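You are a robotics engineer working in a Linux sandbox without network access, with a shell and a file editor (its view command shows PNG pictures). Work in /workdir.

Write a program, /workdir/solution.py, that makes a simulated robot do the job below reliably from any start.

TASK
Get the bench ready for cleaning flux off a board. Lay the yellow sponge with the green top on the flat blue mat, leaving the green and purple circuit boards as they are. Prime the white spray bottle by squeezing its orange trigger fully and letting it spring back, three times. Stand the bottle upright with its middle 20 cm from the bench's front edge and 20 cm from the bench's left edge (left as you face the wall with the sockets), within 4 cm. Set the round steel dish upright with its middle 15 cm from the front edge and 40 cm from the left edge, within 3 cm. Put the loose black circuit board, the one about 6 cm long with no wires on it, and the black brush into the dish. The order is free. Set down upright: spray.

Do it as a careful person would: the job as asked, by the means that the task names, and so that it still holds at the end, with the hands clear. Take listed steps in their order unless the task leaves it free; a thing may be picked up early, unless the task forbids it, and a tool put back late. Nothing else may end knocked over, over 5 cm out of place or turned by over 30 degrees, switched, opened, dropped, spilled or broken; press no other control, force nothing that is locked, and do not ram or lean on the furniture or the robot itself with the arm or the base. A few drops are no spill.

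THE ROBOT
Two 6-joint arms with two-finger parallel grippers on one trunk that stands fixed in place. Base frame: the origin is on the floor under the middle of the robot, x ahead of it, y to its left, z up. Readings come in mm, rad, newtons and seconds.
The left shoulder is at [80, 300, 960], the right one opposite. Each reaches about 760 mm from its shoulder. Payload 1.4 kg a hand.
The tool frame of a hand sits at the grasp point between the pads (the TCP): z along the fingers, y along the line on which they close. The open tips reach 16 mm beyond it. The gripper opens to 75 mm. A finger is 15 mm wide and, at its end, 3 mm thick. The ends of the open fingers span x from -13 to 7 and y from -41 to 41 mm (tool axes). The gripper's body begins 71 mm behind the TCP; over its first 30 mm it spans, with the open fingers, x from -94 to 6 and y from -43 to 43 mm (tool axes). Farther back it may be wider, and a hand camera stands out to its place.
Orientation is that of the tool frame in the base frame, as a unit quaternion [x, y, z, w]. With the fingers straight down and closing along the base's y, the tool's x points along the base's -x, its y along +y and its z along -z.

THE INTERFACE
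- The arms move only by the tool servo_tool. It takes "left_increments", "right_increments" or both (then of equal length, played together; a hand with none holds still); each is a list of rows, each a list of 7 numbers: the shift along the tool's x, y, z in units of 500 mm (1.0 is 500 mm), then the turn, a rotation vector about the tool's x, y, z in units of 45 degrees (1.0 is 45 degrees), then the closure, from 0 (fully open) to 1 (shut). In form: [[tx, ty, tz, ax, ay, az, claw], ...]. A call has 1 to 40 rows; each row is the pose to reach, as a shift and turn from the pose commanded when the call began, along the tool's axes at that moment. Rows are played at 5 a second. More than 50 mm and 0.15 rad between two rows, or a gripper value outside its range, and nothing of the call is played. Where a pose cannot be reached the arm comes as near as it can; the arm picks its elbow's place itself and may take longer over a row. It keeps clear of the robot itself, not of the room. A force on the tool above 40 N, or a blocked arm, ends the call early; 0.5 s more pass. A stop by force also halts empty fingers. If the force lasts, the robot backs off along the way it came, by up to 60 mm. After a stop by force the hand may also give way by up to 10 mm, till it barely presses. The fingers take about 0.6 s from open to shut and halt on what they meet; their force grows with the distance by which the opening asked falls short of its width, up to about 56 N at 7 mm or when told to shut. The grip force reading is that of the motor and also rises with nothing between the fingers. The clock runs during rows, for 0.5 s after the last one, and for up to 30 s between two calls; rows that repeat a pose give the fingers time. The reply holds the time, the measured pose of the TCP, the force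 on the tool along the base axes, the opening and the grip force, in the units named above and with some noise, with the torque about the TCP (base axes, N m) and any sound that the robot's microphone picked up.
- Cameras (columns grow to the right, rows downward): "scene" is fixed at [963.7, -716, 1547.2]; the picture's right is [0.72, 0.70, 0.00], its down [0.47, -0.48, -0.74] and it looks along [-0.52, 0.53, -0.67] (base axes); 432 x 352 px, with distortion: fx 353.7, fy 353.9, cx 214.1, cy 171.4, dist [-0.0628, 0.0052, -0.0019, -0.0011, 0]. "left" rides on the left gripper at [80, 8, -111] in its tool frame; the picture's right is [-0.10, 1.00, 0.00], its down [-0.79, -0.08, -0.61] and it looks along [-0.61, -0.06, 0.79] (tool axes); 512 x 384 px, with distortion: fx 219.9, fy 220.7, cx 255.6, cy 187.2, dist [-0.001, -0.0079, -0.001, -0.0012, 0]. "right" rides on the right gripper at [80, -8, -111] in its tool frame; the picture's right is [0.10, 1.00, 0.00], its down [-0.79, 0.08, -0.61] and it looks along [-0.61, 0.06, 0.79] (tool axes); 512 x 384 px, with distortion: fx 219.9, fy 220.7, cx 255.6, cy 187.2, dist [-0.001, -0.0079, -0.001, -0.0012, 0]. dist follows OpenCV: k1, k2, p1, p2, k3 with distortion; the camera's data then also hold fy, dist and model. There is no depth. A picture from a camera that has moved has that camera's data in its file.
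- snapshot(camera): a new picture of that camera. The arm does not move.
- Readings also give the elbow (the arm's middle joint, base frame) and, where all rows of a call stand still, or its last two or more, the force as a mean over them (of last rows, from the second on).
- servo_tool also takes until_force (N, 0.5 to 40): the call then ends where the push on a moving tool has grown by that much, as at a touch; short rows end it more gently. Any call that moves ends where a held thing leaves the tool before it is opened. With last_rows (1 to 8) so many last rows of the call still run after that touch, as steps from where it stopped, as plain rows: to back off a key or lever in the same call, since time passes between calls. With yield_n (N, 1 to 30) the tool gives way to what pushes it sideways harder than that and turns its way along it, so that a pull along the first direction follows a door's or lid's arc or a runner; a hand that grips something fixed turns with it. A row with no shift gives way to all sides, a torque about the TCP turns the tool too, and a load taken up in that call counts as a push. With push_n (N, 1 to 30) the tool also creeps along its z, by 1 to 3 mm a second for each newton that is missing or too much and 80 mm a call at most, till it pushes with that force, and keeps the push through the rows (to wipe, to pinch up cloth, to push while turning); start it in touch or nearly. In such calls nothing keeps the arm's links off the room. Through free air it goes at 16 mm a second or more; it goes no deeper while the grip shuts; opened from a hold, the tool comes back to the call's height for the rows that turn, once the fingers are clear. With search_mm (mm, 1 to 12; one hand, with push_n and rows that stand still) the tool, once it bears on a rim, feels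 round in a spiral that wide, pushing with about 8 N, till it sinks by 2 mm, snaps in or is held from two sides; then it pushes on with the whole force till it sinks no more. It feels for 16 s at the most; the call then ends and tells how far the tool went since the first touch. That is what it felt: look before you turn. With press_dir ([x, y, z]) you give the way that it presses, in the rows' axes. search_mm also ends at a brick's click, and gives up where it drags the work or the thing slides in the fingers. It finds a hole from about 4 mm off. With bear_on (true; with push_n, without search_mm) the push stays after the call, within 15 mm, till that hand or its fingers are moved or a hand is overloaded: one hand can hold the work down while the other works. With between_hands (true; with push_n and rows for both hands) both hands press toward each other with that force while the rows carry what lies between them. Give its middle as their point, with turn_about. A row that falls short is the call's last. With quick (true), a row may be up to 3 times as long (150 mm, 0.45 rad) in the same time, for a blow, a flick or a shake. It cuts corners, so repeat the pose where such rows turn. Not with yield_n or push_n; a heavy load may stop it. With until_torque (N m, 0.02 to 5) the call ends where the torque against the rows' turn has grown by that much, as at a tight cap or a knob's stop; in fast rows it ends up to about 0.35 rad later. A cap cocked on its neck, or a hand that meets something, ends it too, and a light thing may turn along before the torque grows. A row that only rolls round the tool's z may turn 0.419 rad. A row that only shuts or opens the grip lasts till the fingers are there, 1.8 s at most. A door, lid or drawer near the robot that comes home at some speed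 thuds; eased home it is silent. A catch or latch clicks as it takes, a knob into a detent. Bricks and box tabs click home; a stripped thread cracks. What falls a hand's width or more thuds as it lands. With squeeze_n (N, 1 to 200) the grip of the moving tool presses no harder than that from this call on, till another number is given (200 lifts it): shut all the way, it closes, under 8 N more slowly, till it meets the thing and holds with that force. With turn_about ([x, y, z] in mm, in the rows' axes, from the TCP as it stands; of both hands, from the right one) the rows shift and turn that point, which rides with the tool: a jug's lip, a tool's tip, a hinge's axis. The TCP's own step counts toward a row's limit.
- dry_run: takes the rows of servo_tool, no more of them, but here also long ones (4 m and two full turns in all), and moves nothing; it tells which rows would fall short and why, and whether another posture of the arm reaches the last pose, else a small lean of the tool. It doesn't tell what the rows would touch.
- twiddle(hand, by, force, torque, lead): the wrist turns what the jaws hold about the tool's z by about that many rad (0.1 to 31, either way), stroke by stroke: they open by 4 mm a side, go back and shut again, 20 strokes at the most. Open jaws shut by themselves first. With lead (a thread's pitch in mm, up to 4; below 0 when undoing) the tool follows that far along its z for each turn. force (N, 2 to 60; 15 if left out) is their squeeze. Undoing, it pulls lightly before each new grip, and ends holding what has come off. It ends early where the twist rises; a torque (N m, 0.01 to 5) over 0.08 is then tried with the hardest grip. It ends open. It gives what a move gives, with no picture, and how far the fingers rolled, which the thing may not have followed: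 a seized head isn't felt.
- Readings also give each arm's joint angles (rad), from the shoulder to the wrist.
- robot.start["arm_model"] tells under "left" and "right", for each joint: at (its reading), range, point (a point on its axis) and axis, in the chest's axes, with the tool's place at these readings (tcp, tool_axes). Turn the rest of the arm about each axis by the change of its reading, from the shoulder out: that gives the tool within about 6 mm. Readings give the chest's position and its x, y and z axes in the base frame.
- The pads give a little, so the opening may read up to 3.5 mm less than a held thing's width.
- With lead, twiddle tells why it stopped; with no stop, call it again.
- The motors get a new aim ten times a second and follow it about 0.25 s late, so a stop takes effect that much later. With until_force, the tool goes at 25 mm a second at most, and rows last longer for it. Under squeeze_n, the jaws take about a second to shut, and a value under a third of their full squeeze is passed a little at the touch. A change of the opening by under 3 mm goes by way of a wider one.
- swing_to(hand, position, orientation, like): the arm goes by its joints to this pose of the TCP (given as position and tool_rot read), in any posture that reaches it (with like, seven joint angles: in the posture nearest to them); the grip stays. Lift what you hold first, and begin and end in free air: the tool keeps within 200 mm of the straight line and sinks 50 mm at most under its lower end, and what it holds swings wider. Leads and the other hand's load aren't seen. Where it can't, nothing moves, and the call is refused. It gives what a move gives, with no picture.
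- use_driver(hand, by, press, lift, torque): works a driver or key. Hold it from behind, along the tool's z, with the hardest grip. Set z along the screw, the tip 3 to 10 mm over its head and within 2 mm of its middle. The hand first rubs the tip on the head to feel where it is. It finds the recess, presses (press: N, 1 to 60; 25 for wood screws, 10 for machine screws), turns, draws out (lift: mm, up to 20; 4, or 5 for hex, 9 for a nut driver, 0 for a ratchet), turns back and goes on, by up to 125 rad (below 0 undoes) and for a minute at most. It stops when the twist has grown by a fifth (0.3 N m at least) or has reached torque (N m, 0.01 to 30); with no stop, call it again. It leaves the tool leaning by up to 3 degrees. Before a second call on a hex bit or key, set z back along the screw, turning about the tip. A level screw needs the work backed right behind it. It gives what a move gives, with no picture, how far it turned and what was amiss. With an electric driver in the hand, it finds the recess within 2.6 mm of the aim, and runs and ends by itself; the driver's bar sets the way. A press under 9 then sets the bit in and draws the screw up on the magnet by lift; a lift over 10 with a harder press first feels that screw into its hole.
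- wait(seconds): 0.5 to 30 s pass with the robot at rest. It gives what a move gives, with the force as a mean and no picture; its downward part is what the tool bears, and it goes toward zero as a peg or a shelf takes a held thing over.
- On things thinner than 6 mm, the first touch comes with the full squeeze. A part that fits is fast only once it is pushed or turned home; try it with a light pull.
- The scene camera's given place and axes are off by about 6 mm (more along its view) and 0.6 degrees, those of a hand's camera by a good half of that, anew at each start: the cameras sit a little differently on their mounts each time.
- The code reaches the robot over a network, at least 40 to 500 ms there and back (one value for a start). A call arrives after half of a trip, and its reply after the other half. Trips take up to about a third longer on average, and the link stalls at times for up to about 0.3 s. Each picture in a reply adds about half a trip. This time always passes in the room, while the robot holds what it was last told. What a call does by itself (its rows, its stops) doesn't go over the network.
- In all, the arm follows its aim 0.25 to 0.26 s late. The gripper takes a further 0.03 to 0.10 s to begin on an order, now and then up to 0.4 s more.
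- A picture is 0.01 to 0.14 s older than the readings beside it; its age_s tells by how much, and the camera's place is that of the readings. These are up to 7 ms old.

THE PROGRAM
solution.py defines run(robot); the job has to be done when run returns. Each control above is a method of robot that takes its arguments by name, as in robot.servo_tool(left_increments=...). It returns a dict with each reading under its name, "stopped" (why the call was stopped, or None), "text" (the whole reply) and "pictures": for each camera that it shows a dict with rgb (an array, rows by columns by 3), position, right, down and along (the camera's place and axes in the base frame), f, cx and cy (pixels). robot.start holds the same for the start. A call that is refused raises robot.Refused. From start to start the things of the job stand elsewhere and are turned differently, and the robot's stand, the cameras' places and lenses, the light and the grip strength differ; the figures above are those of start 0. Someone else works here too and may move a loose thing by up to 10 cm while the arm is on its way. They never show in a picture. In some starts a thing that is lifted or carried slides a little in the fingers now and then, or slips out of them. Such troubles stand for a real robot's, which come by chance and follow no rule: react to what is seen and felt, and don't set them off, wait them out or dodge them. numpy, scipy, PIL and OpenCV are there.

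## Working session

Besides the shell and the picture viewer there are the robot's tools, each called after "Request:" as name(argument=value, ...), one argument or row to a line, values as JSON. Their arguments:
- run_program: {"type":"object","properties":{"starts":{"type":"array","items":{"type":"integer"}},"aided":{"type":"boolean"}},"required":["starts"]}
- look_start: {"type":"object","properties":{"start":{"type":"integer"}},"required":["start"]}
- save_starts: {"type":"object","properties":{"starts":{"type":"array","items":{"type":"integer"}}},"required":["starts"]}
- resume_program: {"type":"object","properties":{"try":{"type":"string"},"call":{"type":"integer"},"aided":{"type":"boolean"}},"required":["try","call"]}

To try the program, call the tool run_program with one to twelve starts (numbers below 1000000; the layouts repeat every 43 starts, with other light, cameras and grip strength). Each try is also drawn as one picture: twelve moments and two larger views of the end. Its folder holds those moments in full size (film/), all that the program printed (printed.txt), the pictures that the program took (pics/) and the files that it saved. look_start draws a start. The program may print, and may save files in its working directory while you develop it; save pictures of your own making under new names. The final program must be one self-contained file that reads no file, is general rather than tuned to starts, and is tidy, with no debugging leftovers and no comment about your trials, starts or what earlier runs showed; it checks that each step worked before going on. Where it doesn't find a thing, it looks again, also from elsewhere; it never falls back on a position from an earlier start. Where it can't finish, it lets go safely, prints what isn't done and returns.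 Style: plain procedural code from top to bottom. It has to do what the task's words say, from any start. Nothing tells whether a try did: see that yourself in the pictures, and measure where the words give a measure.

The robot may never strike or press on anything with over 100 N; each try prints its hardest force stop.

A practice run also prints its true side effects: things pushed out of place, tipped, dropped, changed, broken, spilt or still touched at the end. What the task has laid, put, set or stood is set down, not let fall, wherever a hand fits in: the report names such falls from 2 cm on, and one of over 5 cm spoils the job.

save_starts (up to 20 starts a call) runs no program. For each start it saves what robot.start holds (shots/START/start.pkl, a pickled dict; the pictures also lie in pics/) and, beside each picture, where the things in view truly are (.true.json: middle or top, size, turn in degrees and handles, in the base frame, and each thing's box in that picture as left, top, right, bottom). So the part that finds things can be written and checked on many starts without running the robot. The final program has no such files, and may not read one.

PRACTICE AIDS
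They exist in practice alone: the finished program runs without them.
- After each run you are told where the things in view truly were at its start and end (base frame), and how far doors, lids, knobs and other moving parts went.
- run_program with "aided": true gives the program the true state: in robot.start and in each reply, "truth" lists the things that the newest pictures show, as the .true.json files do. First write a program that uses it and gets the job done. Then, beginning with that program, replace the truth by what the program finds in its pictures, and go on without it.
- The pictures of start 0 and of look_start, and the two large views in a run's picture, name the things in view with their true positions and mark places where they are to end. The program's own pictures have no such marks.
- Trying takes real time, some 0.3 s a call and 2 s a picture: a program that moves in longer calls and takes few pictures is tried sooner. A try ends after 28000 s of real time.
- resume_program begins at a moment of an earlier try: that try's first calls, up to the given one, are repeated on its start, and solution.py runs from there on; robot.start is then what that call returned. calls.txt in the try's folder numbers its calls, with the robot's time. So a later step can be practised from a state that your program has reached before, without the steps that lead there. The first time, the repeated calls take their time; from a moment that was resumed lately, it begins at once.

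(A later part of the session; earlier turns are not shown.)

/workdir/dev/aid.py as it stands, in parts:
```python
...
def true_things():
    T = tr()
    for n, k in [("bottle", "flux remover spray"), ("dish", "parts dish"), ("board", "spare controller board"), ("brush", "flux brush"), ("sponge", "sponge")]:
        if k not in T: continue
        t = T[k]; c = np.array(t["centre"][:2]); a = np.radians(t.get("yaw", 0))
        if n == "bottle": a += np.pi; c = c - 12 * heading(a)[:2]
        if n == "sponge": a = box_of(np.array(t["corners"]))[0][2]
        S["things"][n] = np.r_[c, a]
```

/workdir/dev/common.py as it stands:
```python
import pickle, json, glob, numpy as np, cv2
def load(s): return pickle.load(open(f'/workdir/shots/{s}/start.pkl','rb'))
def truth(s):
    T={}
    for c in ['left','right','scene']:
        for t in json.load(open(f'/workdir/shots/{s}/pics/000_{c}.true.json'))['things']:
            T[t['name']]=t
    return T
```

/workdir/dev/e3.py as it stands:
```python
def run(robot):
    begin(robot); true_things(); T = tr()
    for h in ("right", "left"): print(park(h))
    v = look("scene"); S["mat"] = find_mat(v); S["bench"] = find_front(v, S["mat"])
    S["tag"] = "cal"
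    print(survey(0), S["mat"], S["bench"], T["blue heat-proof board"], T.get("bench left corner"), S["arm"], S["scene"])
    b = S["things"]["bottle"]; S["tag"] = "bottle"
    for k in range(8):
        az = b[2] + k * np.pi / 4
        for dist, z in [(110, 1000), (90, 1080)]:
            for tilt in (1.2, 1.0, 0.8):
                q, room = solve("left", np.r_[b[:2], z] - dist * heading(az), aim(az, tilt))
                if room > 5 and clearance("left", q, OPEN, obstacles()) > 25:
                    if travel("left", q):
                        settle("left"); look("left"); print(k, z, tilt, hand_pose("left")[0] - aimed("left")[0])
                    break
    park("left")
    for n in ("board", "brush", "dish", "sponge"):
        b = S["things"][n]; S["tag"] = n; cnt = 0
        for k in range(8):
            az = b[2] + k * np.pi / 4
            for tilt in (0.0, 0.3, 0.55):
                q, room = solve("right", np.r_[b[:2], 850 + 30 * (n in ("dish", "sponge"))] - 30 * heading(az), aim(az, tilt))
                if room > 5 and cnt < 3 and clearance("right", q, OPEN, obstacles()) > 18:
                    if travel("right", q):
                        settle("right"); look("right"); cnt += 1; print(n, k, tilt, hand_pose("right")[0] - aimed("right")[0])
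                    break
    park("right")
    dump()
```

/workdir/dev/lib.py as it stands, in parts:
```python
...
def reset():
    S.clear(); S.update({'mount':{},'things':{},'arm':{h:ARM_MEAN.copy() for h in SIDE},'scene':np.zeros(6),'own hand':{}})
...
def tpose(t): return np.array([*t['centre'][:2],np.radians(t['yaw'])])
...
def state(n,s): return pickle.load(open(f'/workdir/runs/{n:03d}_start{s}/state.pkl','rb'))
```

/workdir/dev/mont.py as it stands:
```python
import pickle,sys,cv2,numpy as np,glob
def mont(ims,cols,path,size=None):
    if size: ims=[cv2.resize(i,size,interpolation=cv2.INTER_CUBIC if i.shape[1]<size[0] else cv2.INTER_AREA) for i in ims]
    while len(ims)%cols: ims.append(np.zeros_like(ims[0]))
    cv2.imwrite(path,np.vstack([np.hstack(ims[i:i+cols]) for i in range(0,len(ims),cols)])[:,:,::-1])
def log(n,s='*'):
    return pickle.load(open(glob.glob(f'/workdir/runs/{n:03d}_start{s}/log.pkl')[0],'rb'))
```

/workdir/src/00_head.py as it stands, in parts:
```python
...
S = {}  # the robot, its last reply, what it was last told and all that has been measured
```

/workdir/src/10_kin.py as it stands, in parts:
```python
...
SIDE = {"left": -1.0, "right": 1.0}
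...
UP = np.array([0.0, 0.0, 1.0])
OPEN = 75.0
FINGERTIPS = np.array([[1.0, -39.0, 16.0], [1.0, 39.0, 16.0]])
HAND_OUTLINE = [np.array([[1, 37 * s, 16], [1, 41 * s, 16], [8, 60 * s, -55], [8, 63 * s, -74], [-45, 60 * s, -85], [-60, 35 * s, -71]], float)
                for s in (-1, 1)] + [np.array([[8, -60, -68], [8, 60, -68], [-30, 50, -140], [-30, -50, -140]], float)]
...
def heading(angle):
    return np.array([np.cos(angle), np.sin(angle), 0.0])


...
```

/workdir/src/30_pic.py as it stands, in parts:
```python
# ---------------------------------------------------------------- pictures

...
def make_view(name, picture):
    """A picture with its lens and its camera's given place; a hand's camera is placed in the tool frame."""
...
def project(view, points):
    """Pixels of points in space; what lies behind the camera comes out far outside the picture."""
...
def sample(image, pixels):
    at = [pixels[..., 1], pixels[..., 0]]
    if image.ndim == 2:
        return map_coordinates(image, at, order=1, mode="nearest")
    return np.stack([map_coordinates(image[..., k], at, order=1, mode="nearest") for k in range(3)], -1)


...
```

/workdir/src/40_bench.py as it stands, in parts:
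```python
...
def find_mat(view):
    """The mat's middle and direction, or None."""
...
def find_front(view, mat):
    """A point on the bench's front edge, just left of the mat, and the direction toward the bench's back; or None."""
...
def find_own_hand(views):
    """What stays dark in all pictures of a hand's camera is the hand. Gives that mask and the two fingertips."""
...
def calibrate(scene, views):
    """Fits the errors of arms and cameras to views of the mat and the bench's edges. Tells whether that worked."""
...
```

View /workdir/dev/a.png

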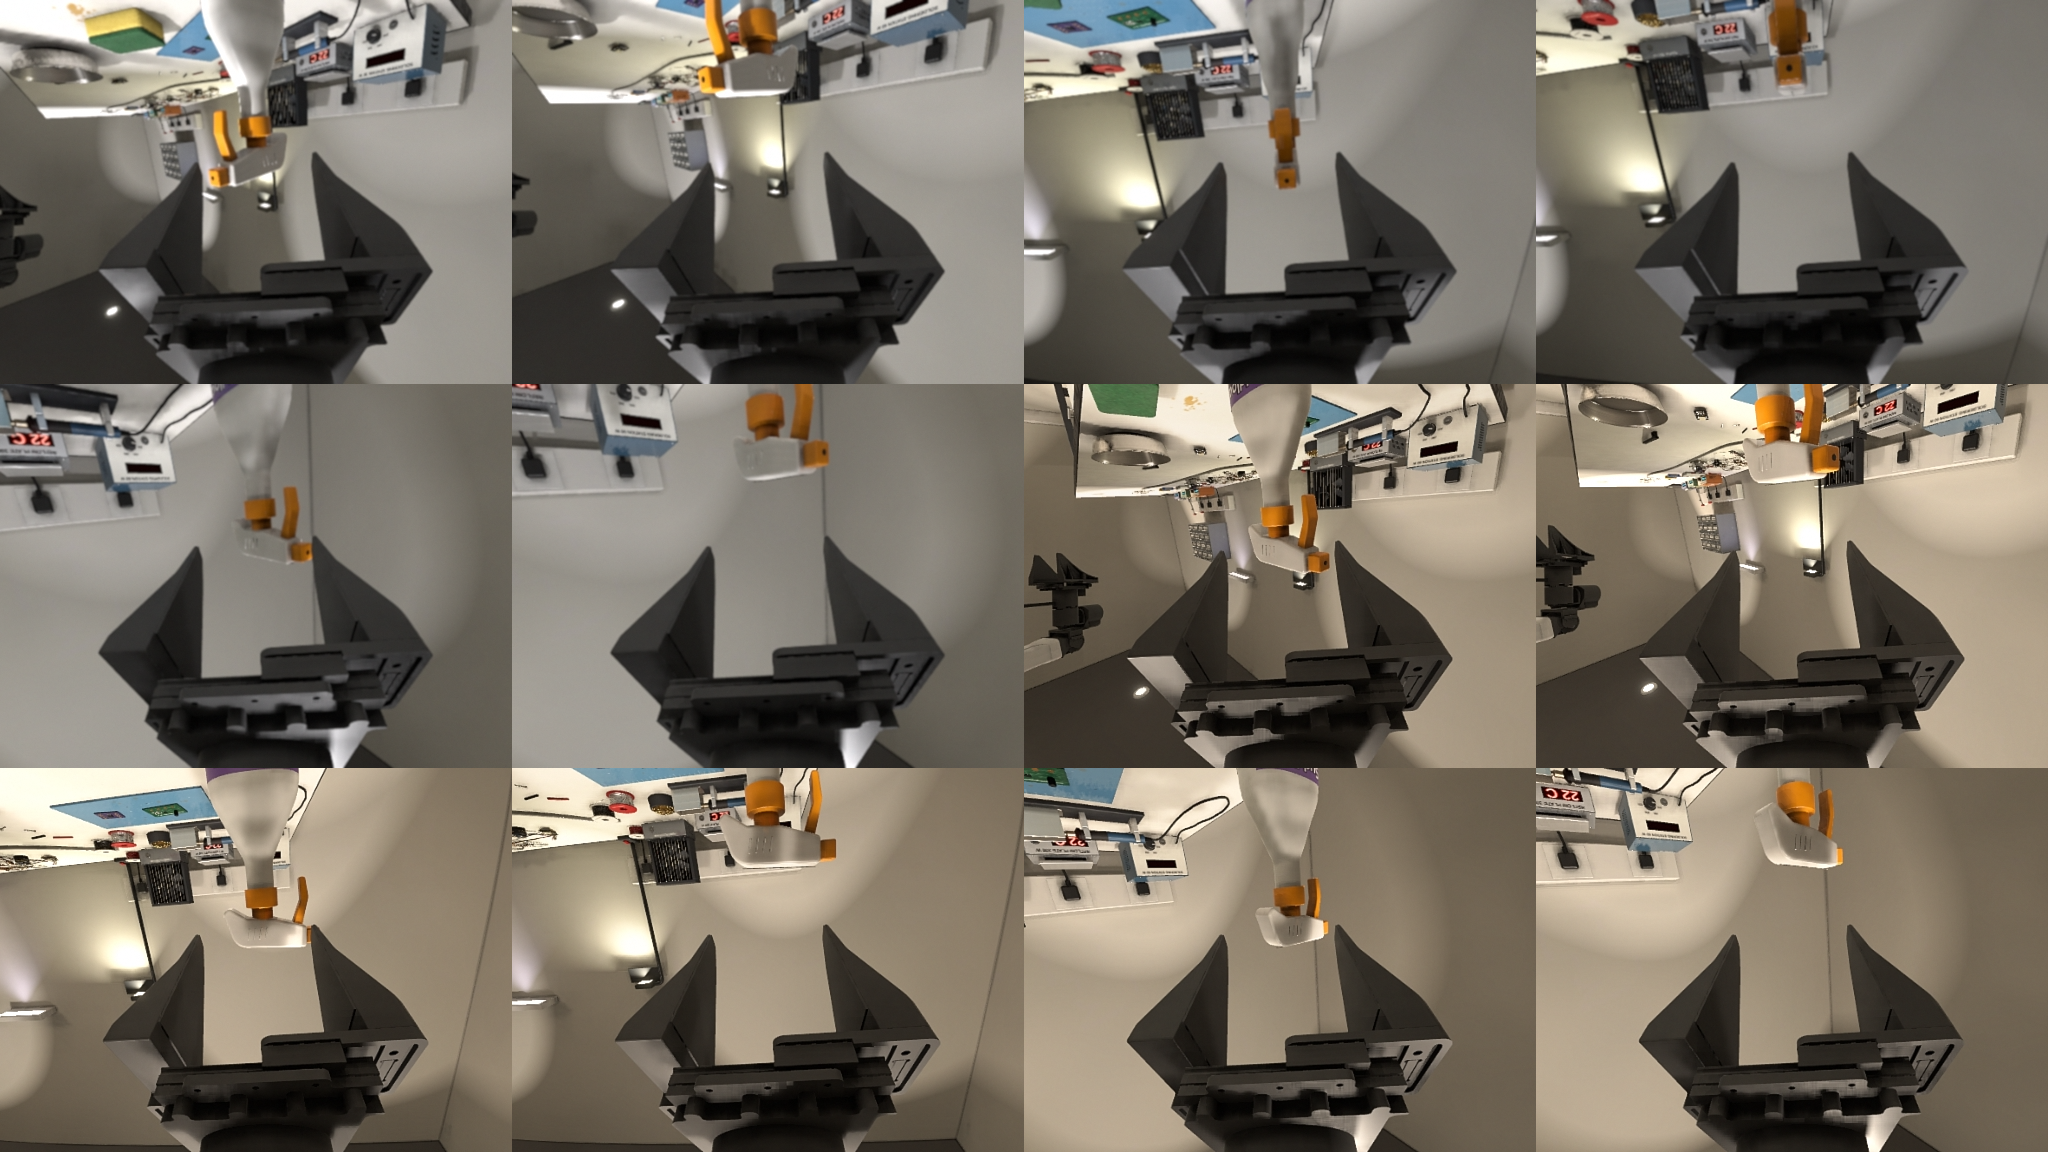

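View /workdir/dev/b.png

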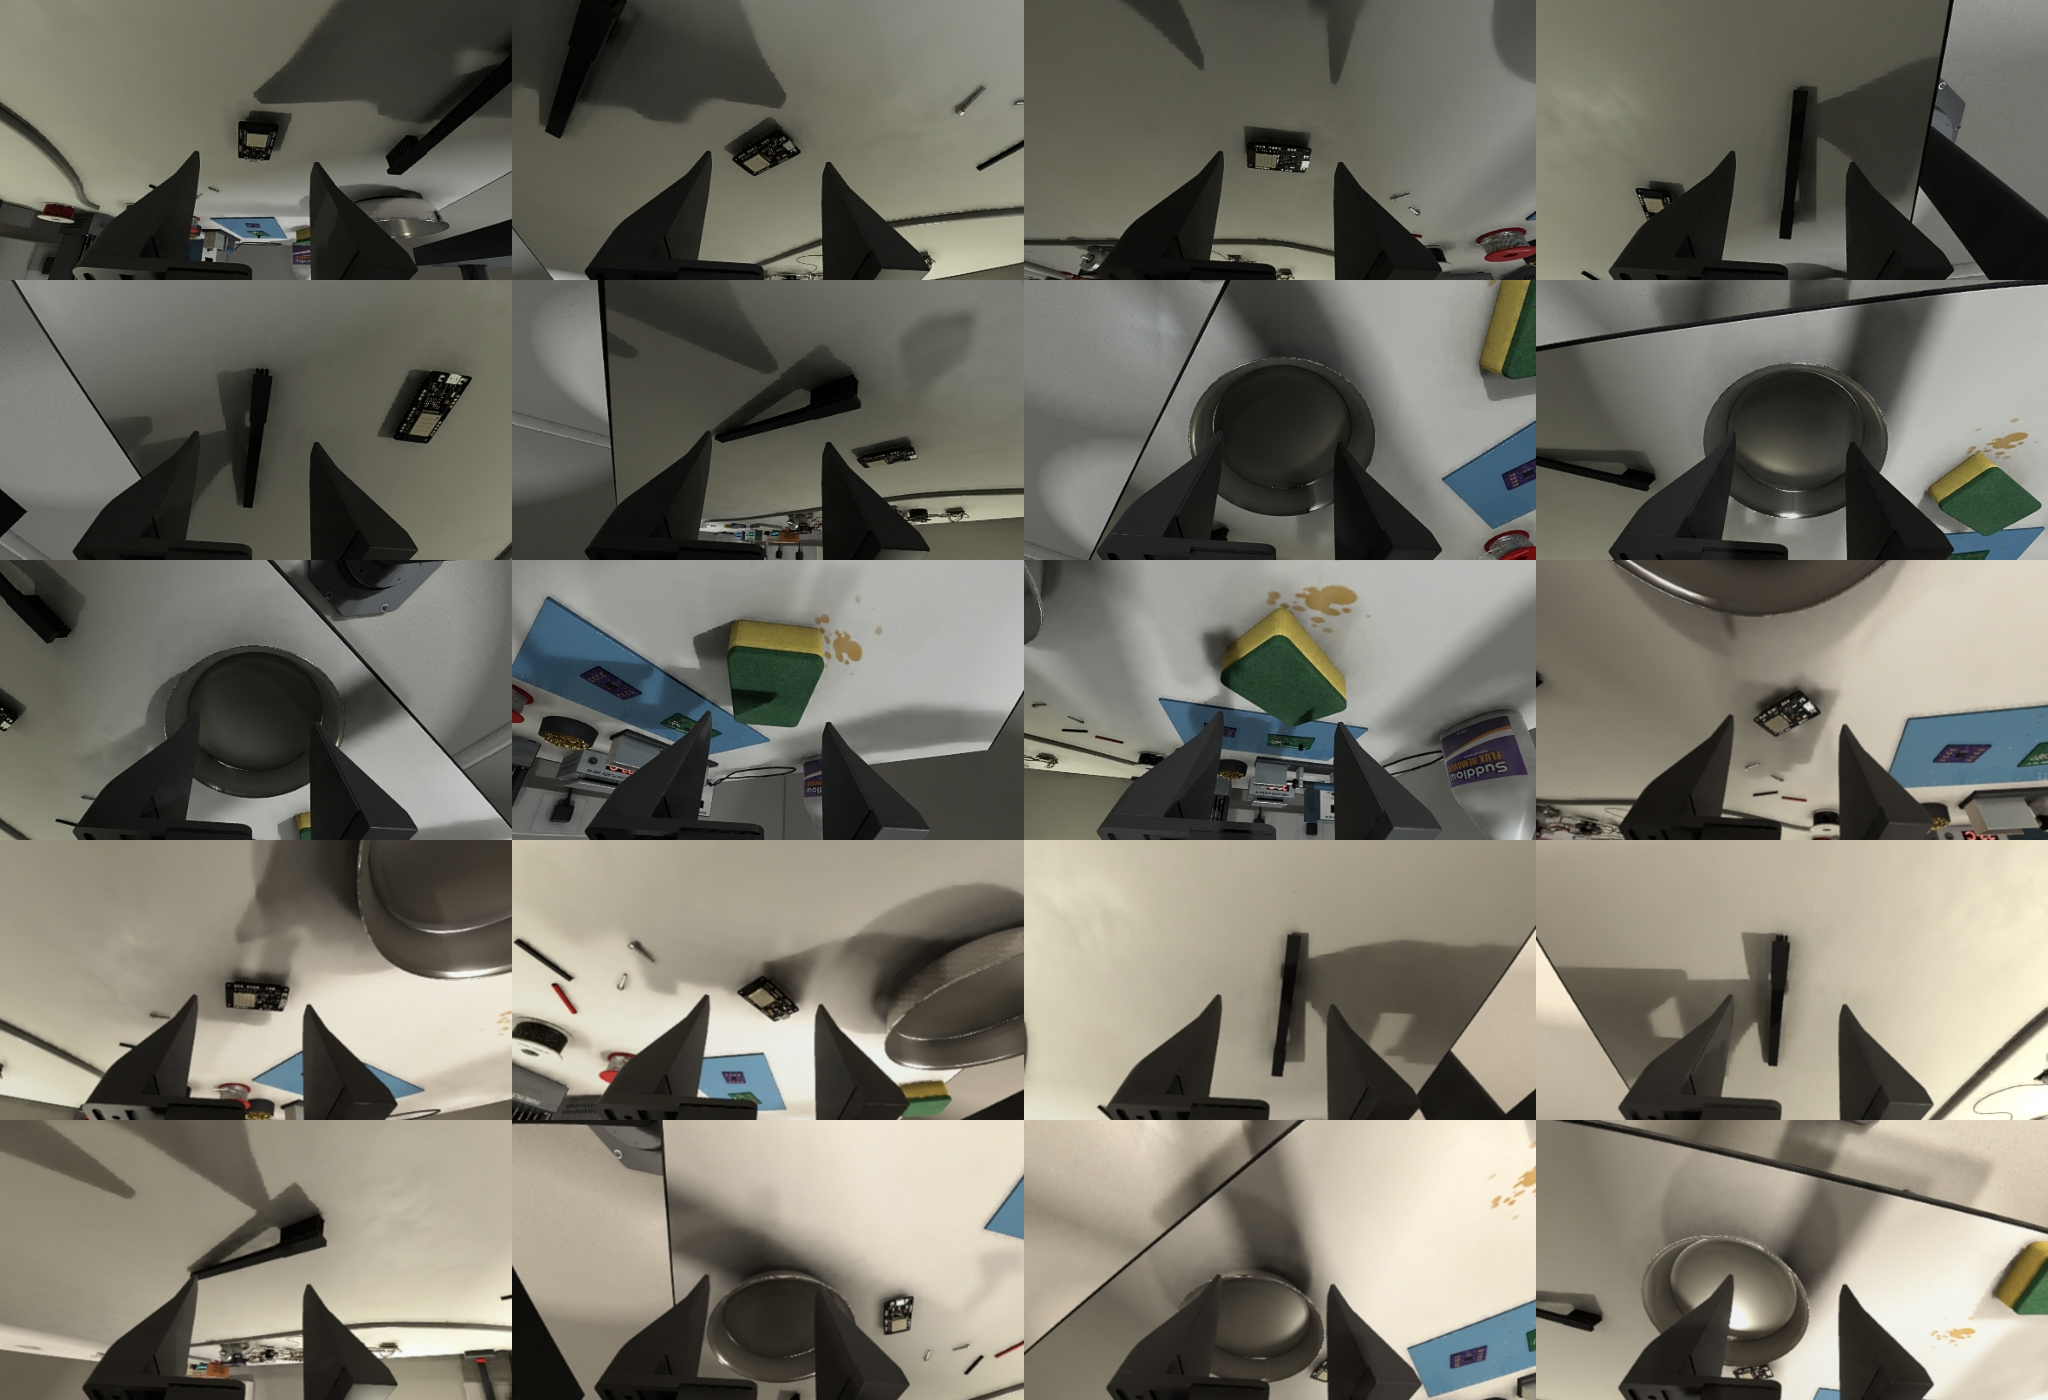

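```bash
cd /workdir/dev; sed -i 's/FINGERTIPS = np.array(\[\[1.0, -39.0, 16.0\], \[1.0, 39.0, 16.0\]\])/FINGERTIPS = np.array([[6.0, -39.0, 16.0], [6.0, 39.0, 16.0]])/; s/\[\[1, 37 \* s, 16\], \[1, 41 \* s, 16\]/[[6, 37 * s, 16], [6, 41 * s, 16]/' ../src/10_kin.py; cat > t.py <<'E'
from lib import *
A=[]
for s in [5,14,26,3]:
    L=log(5,s)
    for h in SIDE:
        reset();vs=[]
        for e in L:
            if e[1]==h: S['reply']=e[3]; vs.append(make_view(h,e[2]['pictures'][h]))
        m,t=find_own_hand(vs[:9]);p,R=S['mount'][h];d=t@R.T
        P=p+d*((16-p[2])/d[:,2])[:,None];A.append(P);print(s,h,P[:,:2].ravel(),P[1,1]-P[0,1])
print(np.mean(A,0))
def recal(n,s):
    L=log(n,s);st=state(n,s);reset();S['mount']=st['mount'];S['things']=st['things']
    vs=[make_view(e['name'],e['pic']) for e in L if e['tag']=='cal']
    S['mat']=find_mat(vs[-1]);S['bench']=find_front(vs[-1],S['mat'])
    t=time.time();print(calibrate(vs[-1],vs[:-1]),time.time()-t,S['mat'],S['bench'],S['arm']['left'][15:],S['arm']['right'][15:])
    return L
def plane(v,o,a,b,ra,rb,k=4):
    A,B=np.meshgrid(np.arange(*ra,1/k),np.arange(*rb,1/k)[::-1]);P=o+A[...,None]*a+B[...,None]*b
    im=np.clip(sample(v['rgb'],project(v,P))*1.2,0,255).astype(np.uint8).copy()
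    for x in range(ra[0],ra[1],10):
        for z in range(rb[0],rb[1],10): cv2.circle(im,(int((x-ra[0])*k),int((rb[1]-z)*k)),1,(0,0,255),-1)
        if x%20==0: cv2.putText(im,str(x),(int((x-ra[0])*k)-8,im.shape[0]-4),0,0.4,(255,0,0))
    for z in range(rb[0],rb[1],20): cv2.putText(im,str(z),(0,int((rb[1]-z)*k)+4),0,0.4,(255,0,0))
    return im
L=recal(6,14);T=truth(14);off=np.r_[(S['mat']-tpose(T['blue heat-proof board']))[:2],0]
B=[make_view(e['name'],e['pic']) for e in L if e['tag']=='bottle']
c=np.array([*T['flux remover spray']['centre'][:2],0])+off;a=np.radians(T['flux remover spray']['yaw'])+np.pi
out=[plane(B[i],c,heading(a),UP,(-70,70),(880,1040),4) for i in (2,3)]
L=recal(6,26);T=truth(26);off=np.r_[(S['mat']-tpose(T['blue heat-proof board']))[:2],0]
B=[make_view(e['name'],e['pic']) for e in L if e['tag']=='bottle']
c=np.array([*T['flux remover spray']['centre'][:2],0])+off;a=np.radians(T['flux remover spray']['yaw'])+np.pi
out.append(plane(B[2],c+35*heading(a),heading(a+np.pi/2),UP,(-70,70),(880,1040),4))
B=[make_view(e['name'],e['pic']) for e in L if e['tag']=='brush']
c=np.array([*T['flux brush']['centre'][:2],0])+off;a=np.radians(T['flux brush']['yaw'])
o2=[plane(B[2],c,heading(a),UP,(-80,80),(780,840),4),plane(B[1],c+[0,0,812],heading(a),heading(a+np.pi/2),(-80,80),(-30,30),4)]
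B=[make_view(e['name'],e['pic']) for e in L if e['tag']=='board']
c=np.array([*T['spare controller board']['centre'][:2],0])+off;a=np.radians(T['spare controller board']['yaw'])
o2.append(plane(B[2],c+[0,0,810],heading(a),heading(a+np.pi/2),(-50,50),(-30,30),4))
cv2.imwrite('a.png',np.vstack([np.hstack(out),np.hstack(o2)])[...,::-1])
E
python3 t.py
```

```text
5 left [  6.91 -39.06   6.81  40.02] 79.07888056785444
5 right [  4.72 -41.39   4.6   36.34] 77.73768349568364
14 left [  5.02 -39.31   4.99  39.07] 78.38326044609286
14 right [  5.28 -40.56   5.07  35.89] 76.45287281730222
26 left [  7.92 -40.12   8.36  38.49] 78.60288718584991
26 right [  8.67 -40.12   8.24  39.51] 79.62346934250729
3 left [  8.71 -42.89   8.84  35.59] 78.48643822740854
3 right [  7.   -37.44   6.76  40.03] 77.46816367183911
[[  6.78 -40.11  16.  ]
 [  6.71  38.12  16.  ]]
calibration left 435 0.31 0.99
calibration right 433 0.28 0.91
True 8.159360885620117 [670.03  83.86  -1.57] [323.74 404.35   0.  ] [ 0.98 -0.45 -0.38] [ 1.83  2.06 -3.48]
calibration left 435 0.27 0.94
calibration right 412 0.2 0.84
True 7.593421936035156 [674.68  32.42   1.57] [328.31 354.67  -0.  ] [-0.93  0.04 -0.81] [-3.55  0.03  1.67]
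```

View /workdir/dev/a.png

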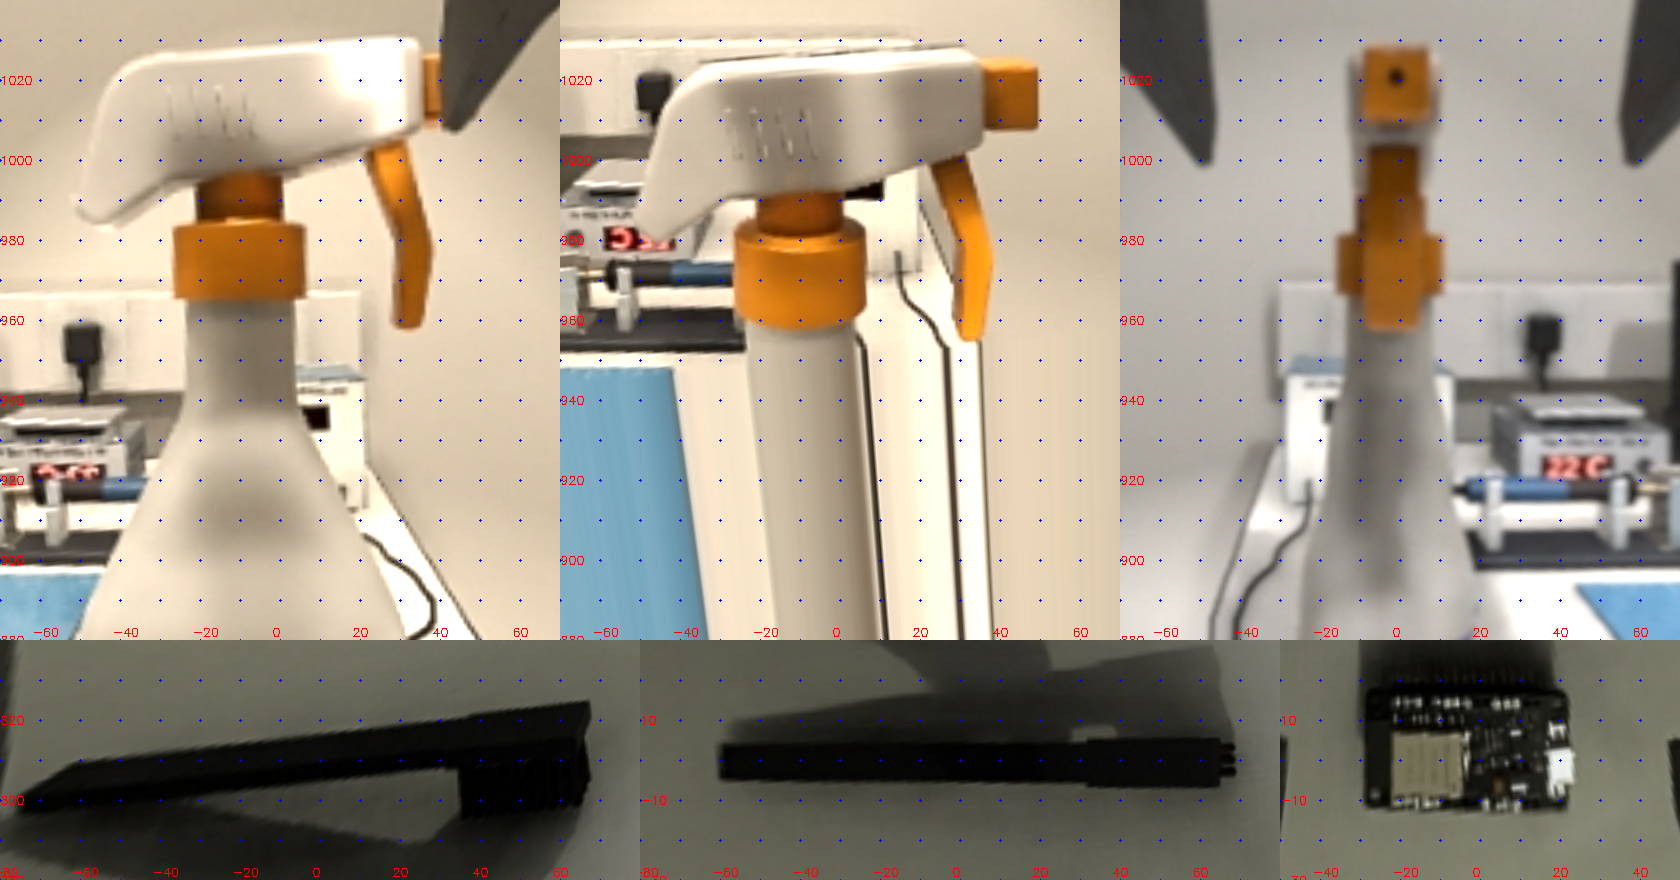

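```bash
cd /workdir; ls; ls src dev runs; wc -l src/*; cat src/00_head.py src/10_kin.py
```

```text
__pycache__
dev
pics
runs
shots
solution.py
src
start0
dev:
a.png
aid.py
b.png
base.py
cal1.pkl
cal1.py
cal2.py
cal3.py
cal4.py
common.py
e1.py
e2.py
e3.py
fake.py
geo.py
kin0.py
lib.py
m0.png
m12.png
m18.png
m24.png
m6.png
mk.sh
mont.py
plan.py
t.py

runs:
002_start1
004_start0
005_start14
005_start26
005_start3
005_start5
006_start14
006_start26

src:
00_head.py
10_kin.py
20_move.py
30_pic.py
40_bench.py
   17 src/00_head.py
  113 src/10_kin.py
  178 src/20_move.py
  153 src/30_pic.py
  224 src/40_bench.py
  685 total
"""Gets the bench ready for cleaning flux off a board. Lengths are in mm and angles in rad, in the base frame."""
import cv2
import numpy as np
from scipy.ndimage import map_coordinates
from scipy.optimize import least_squares
from scipy.spatial.transform import Rotation

BENCH = 800.0
MAT_SIZE, MAT_TOP = np.array([260.0, 140.0]), BENCH + 4

# Each thing as upright cylinders: place along its own direction, radius, height.
SHAPES = {"bottle": [(0, 45, 150), (0, 35, 228), (40, 25, 228)], "dish": [(0, 77, 43)], "sponge": [(-18, 42, 33), (18, 42, 33)],
          "board": [(0, 30, 14)], "brush": [(-50, 20, 18), (0, 20, 18), (50, 20, 18)]}

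S = {}  # the robot, its last reply, what it was last told and all that has been measured


# ---------------------------------------------------------------- the arms

SIDE = {"left": -1.0, "right": 1.0}
Q_LOW = np.array([-2.583, -1.536, 0.035, -1.536, 0.035, -2.059])
Q_HIGH = np.array([3.019, 2.059, 3.054, 1.536, 3.107, 2.059])
UPPER_ARM, FOREARM, FOREARM_BEND = 264.0, np.hypot(245.0, 60.0), np.arctan2(60.0, 245.0)
WRIST = 74.0
TOOL = np.array([44.0, 0.0, 166.3])
DOWN = np.diag([-1.0, 1.0, -1.0])
UP = np.array([0.0, 0.0, 1.0])
OPEN = 75.0
FINGERTIPS = np.array([[6.0, -39.0, 16.0], [6.0, 39.0, 16.0]])
HAND_OUTLINE = [np.array([[6, 37 * s, 16], [6, 41 * s, 16], [8, 60 * s, -55], [8, 63 * s, -74], [-45, 60 * s, -85], [-60, 35 * s, -71]], float)
                for s in (-1, 1)] + [np.array([[8, -60, -68], [8, 60, -68], [-30, 50, -140], [-30, -50, -140]], float)]

# What sets an arm apart from its readings: joint zeros, shift and tilt of its foot, turn and shift of its camera.
ARM_MEAN = np.array([0, 0.022, 0, 0.01, 0, 0, 0, 0, 0, 0, -0.02, 0, 0, 0, 0, 0, 0, 0])
ARM_SPREAD = np.array([0.012, 0.015, 0.015, 0.035, 0.035, 0.04, 8, 6, 4, 0.007, 0.007, 0.007] + [0.005] * 3 + [2.5] * 3)


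def turn(axis, angle):
    """Rotation matrix (or a stack of them) about the base's x, y or z."""
    c, s = np.cos(angle), np.sin(angle)
    i, j = (axis + 1) % 3, (axis + 2) % 3
    R = np.zeros(np.shape(angle) + (3, 3))
    R[..., axis, axis], R[..., i, i], R[..., j, j], R[..., i, j], R[..., j, i] = 1, c, c, -s, s
    return R


def spin(vector):
    return Rotation.from_rotvec(vector).as_matrix()


def heading(angle):
    return np.array([np.cos(angle), np.sin(angle), 0.0])


def wrap(angle, period=2 * np.pi):
    return (angle + period / 2) % period - period / 2


def aim(azimuth, tilt, roll=0.0):
    """Tool axes with the fingers leaning from straight down toward the azimuth."""
    return turn(2, azimuth) @ turn(1, -tilt) @ DOWN @ turn(2, roll)


def foot(hand):
    return np.array([60.0, -300.0 * SIDE[hand], 960.0])


def chain(hand, q):
    """TCP, tool axes and points along the arm, for one set of joint angles or for many."""
    q, s = np.asarray(q), SIDE[hand]
    plane = turn(2, s * q[..., 0])
    lower = q[..., 1] + q[..., 2]
    elbow = foot(hand) + 20.0 * plane[..., 0] + UPPER_ARM * (plane @ turn(1, q[..., 1]))[..., 2]
    knuckle = elbow + FOREARM * (plane @ turn(1, lower - FOREARM_BEND))[..., 2]
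    link = plane @ turn(1, lower + q[..., 3] - np.pi)
    wrist = knuckle - WRIST * link[..., 2]
    R = link @ turn(0, -s * (q[..., 4] - np.pi / 2)) @ turn(2, -s * q[..., 5]) @ DOWN
    points = [wrist, wrist + 48 * link[..., 0], (wrist + knuckle) / 2] + [knuckle + (elbow - knuckle) * k / 5 for k in range(6)]
    return wrist + R @ TOOL, R, np.stack(points, -2)


def sag(q):
    """How far the wrist gives under the weight of the hand."""
    bend = np.zeros(np.shape(q))
    bend[..., 3] = -0.01 * np.sin(q[..., 1] + q[..., 2] + q[..., 3] - np.pi)
    return bend


def true_chain(hand, q, arm=None):
    """As chain, with the arm's measured errors put in."""
    arm = S["arm"][hand] if arm is None else arm
    p, R, points = chain(hand, np.asarray(q) + arm[:6] + sag(np.asarray(q)))
    tilt, origin = spin(arm[9:12]), foot(hand)
    return (p - origin) @ tilt.T + origin + arm[6:9], tilt @ R, (points - origin) @ tilt.T + origin + arm[6:9]


def angles(hand, p, R):
    """The inverse of chain, and by how much the arm could still stretch."""
    s = SIDE[hand]
    w = p - foot(hand) - R @ TOOL
    azimuth = np.arctan2(w[1], w[0])
    M = turn(2, -azimuth) @ R @ DOWN
    pitch = np.arctan2(M[0, 2], M[2, 2])
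    r, z = np.hypot(w[0], w[1]) - 20.0 + WRIST * np.sin(pitch), w[2] + WRIST * np.cos(pitch)
    span = np.hypot(r, z)
    bend = np.arccos(np.clip((span ** 2 - UPPER_ARM ** 2 - FOREARM ** 2) / (2 * UPPER_ARM * FOREARM), -1, 1))
    shoulder = np.arctan2(r, z) - np.arctan2(FOREARM * np.sin(bend), UPPER_ARM + FOREARM * np.cos(bend))
    elbow = bend + FOREARM_BEND
    q = [s * azimuth, shoulder, elbow, pitch + np.pi - shoulder - elbow,
         np.pi / 2 + s * np.arcsin(np.clip(M[1, 2], -1, 1)), -s * np.arctan2(M[1, 0], M[1, 1])]
    return np.array(q), UPPER_ARM + FOREARM - span


def solve(hand, p, R):
    """Joint readings that put the real hand at a pose, and the room that the arm has left there (below 0: none)."""
    arm = S["arm"][hand]
    tilt = spin(arm[9:12])
    q, stretch = angles(hand, foot(hand) + tilt.T @ (p - foot(hand) - arm[6:9]), tilt.T @ R)
    q = q - arm[:6] - sag(q)
    return q, min(stretch, 150 * min((q - Q_LOW).min(), (Q_HIGH - q).min()))


def joints(hand):
    return np.delete(np.array(S["reply"][hand + "_joint angles"], float), 2)


def hand_pose(hand):
    return true_chain(hand, joints(hand))[:2]
```

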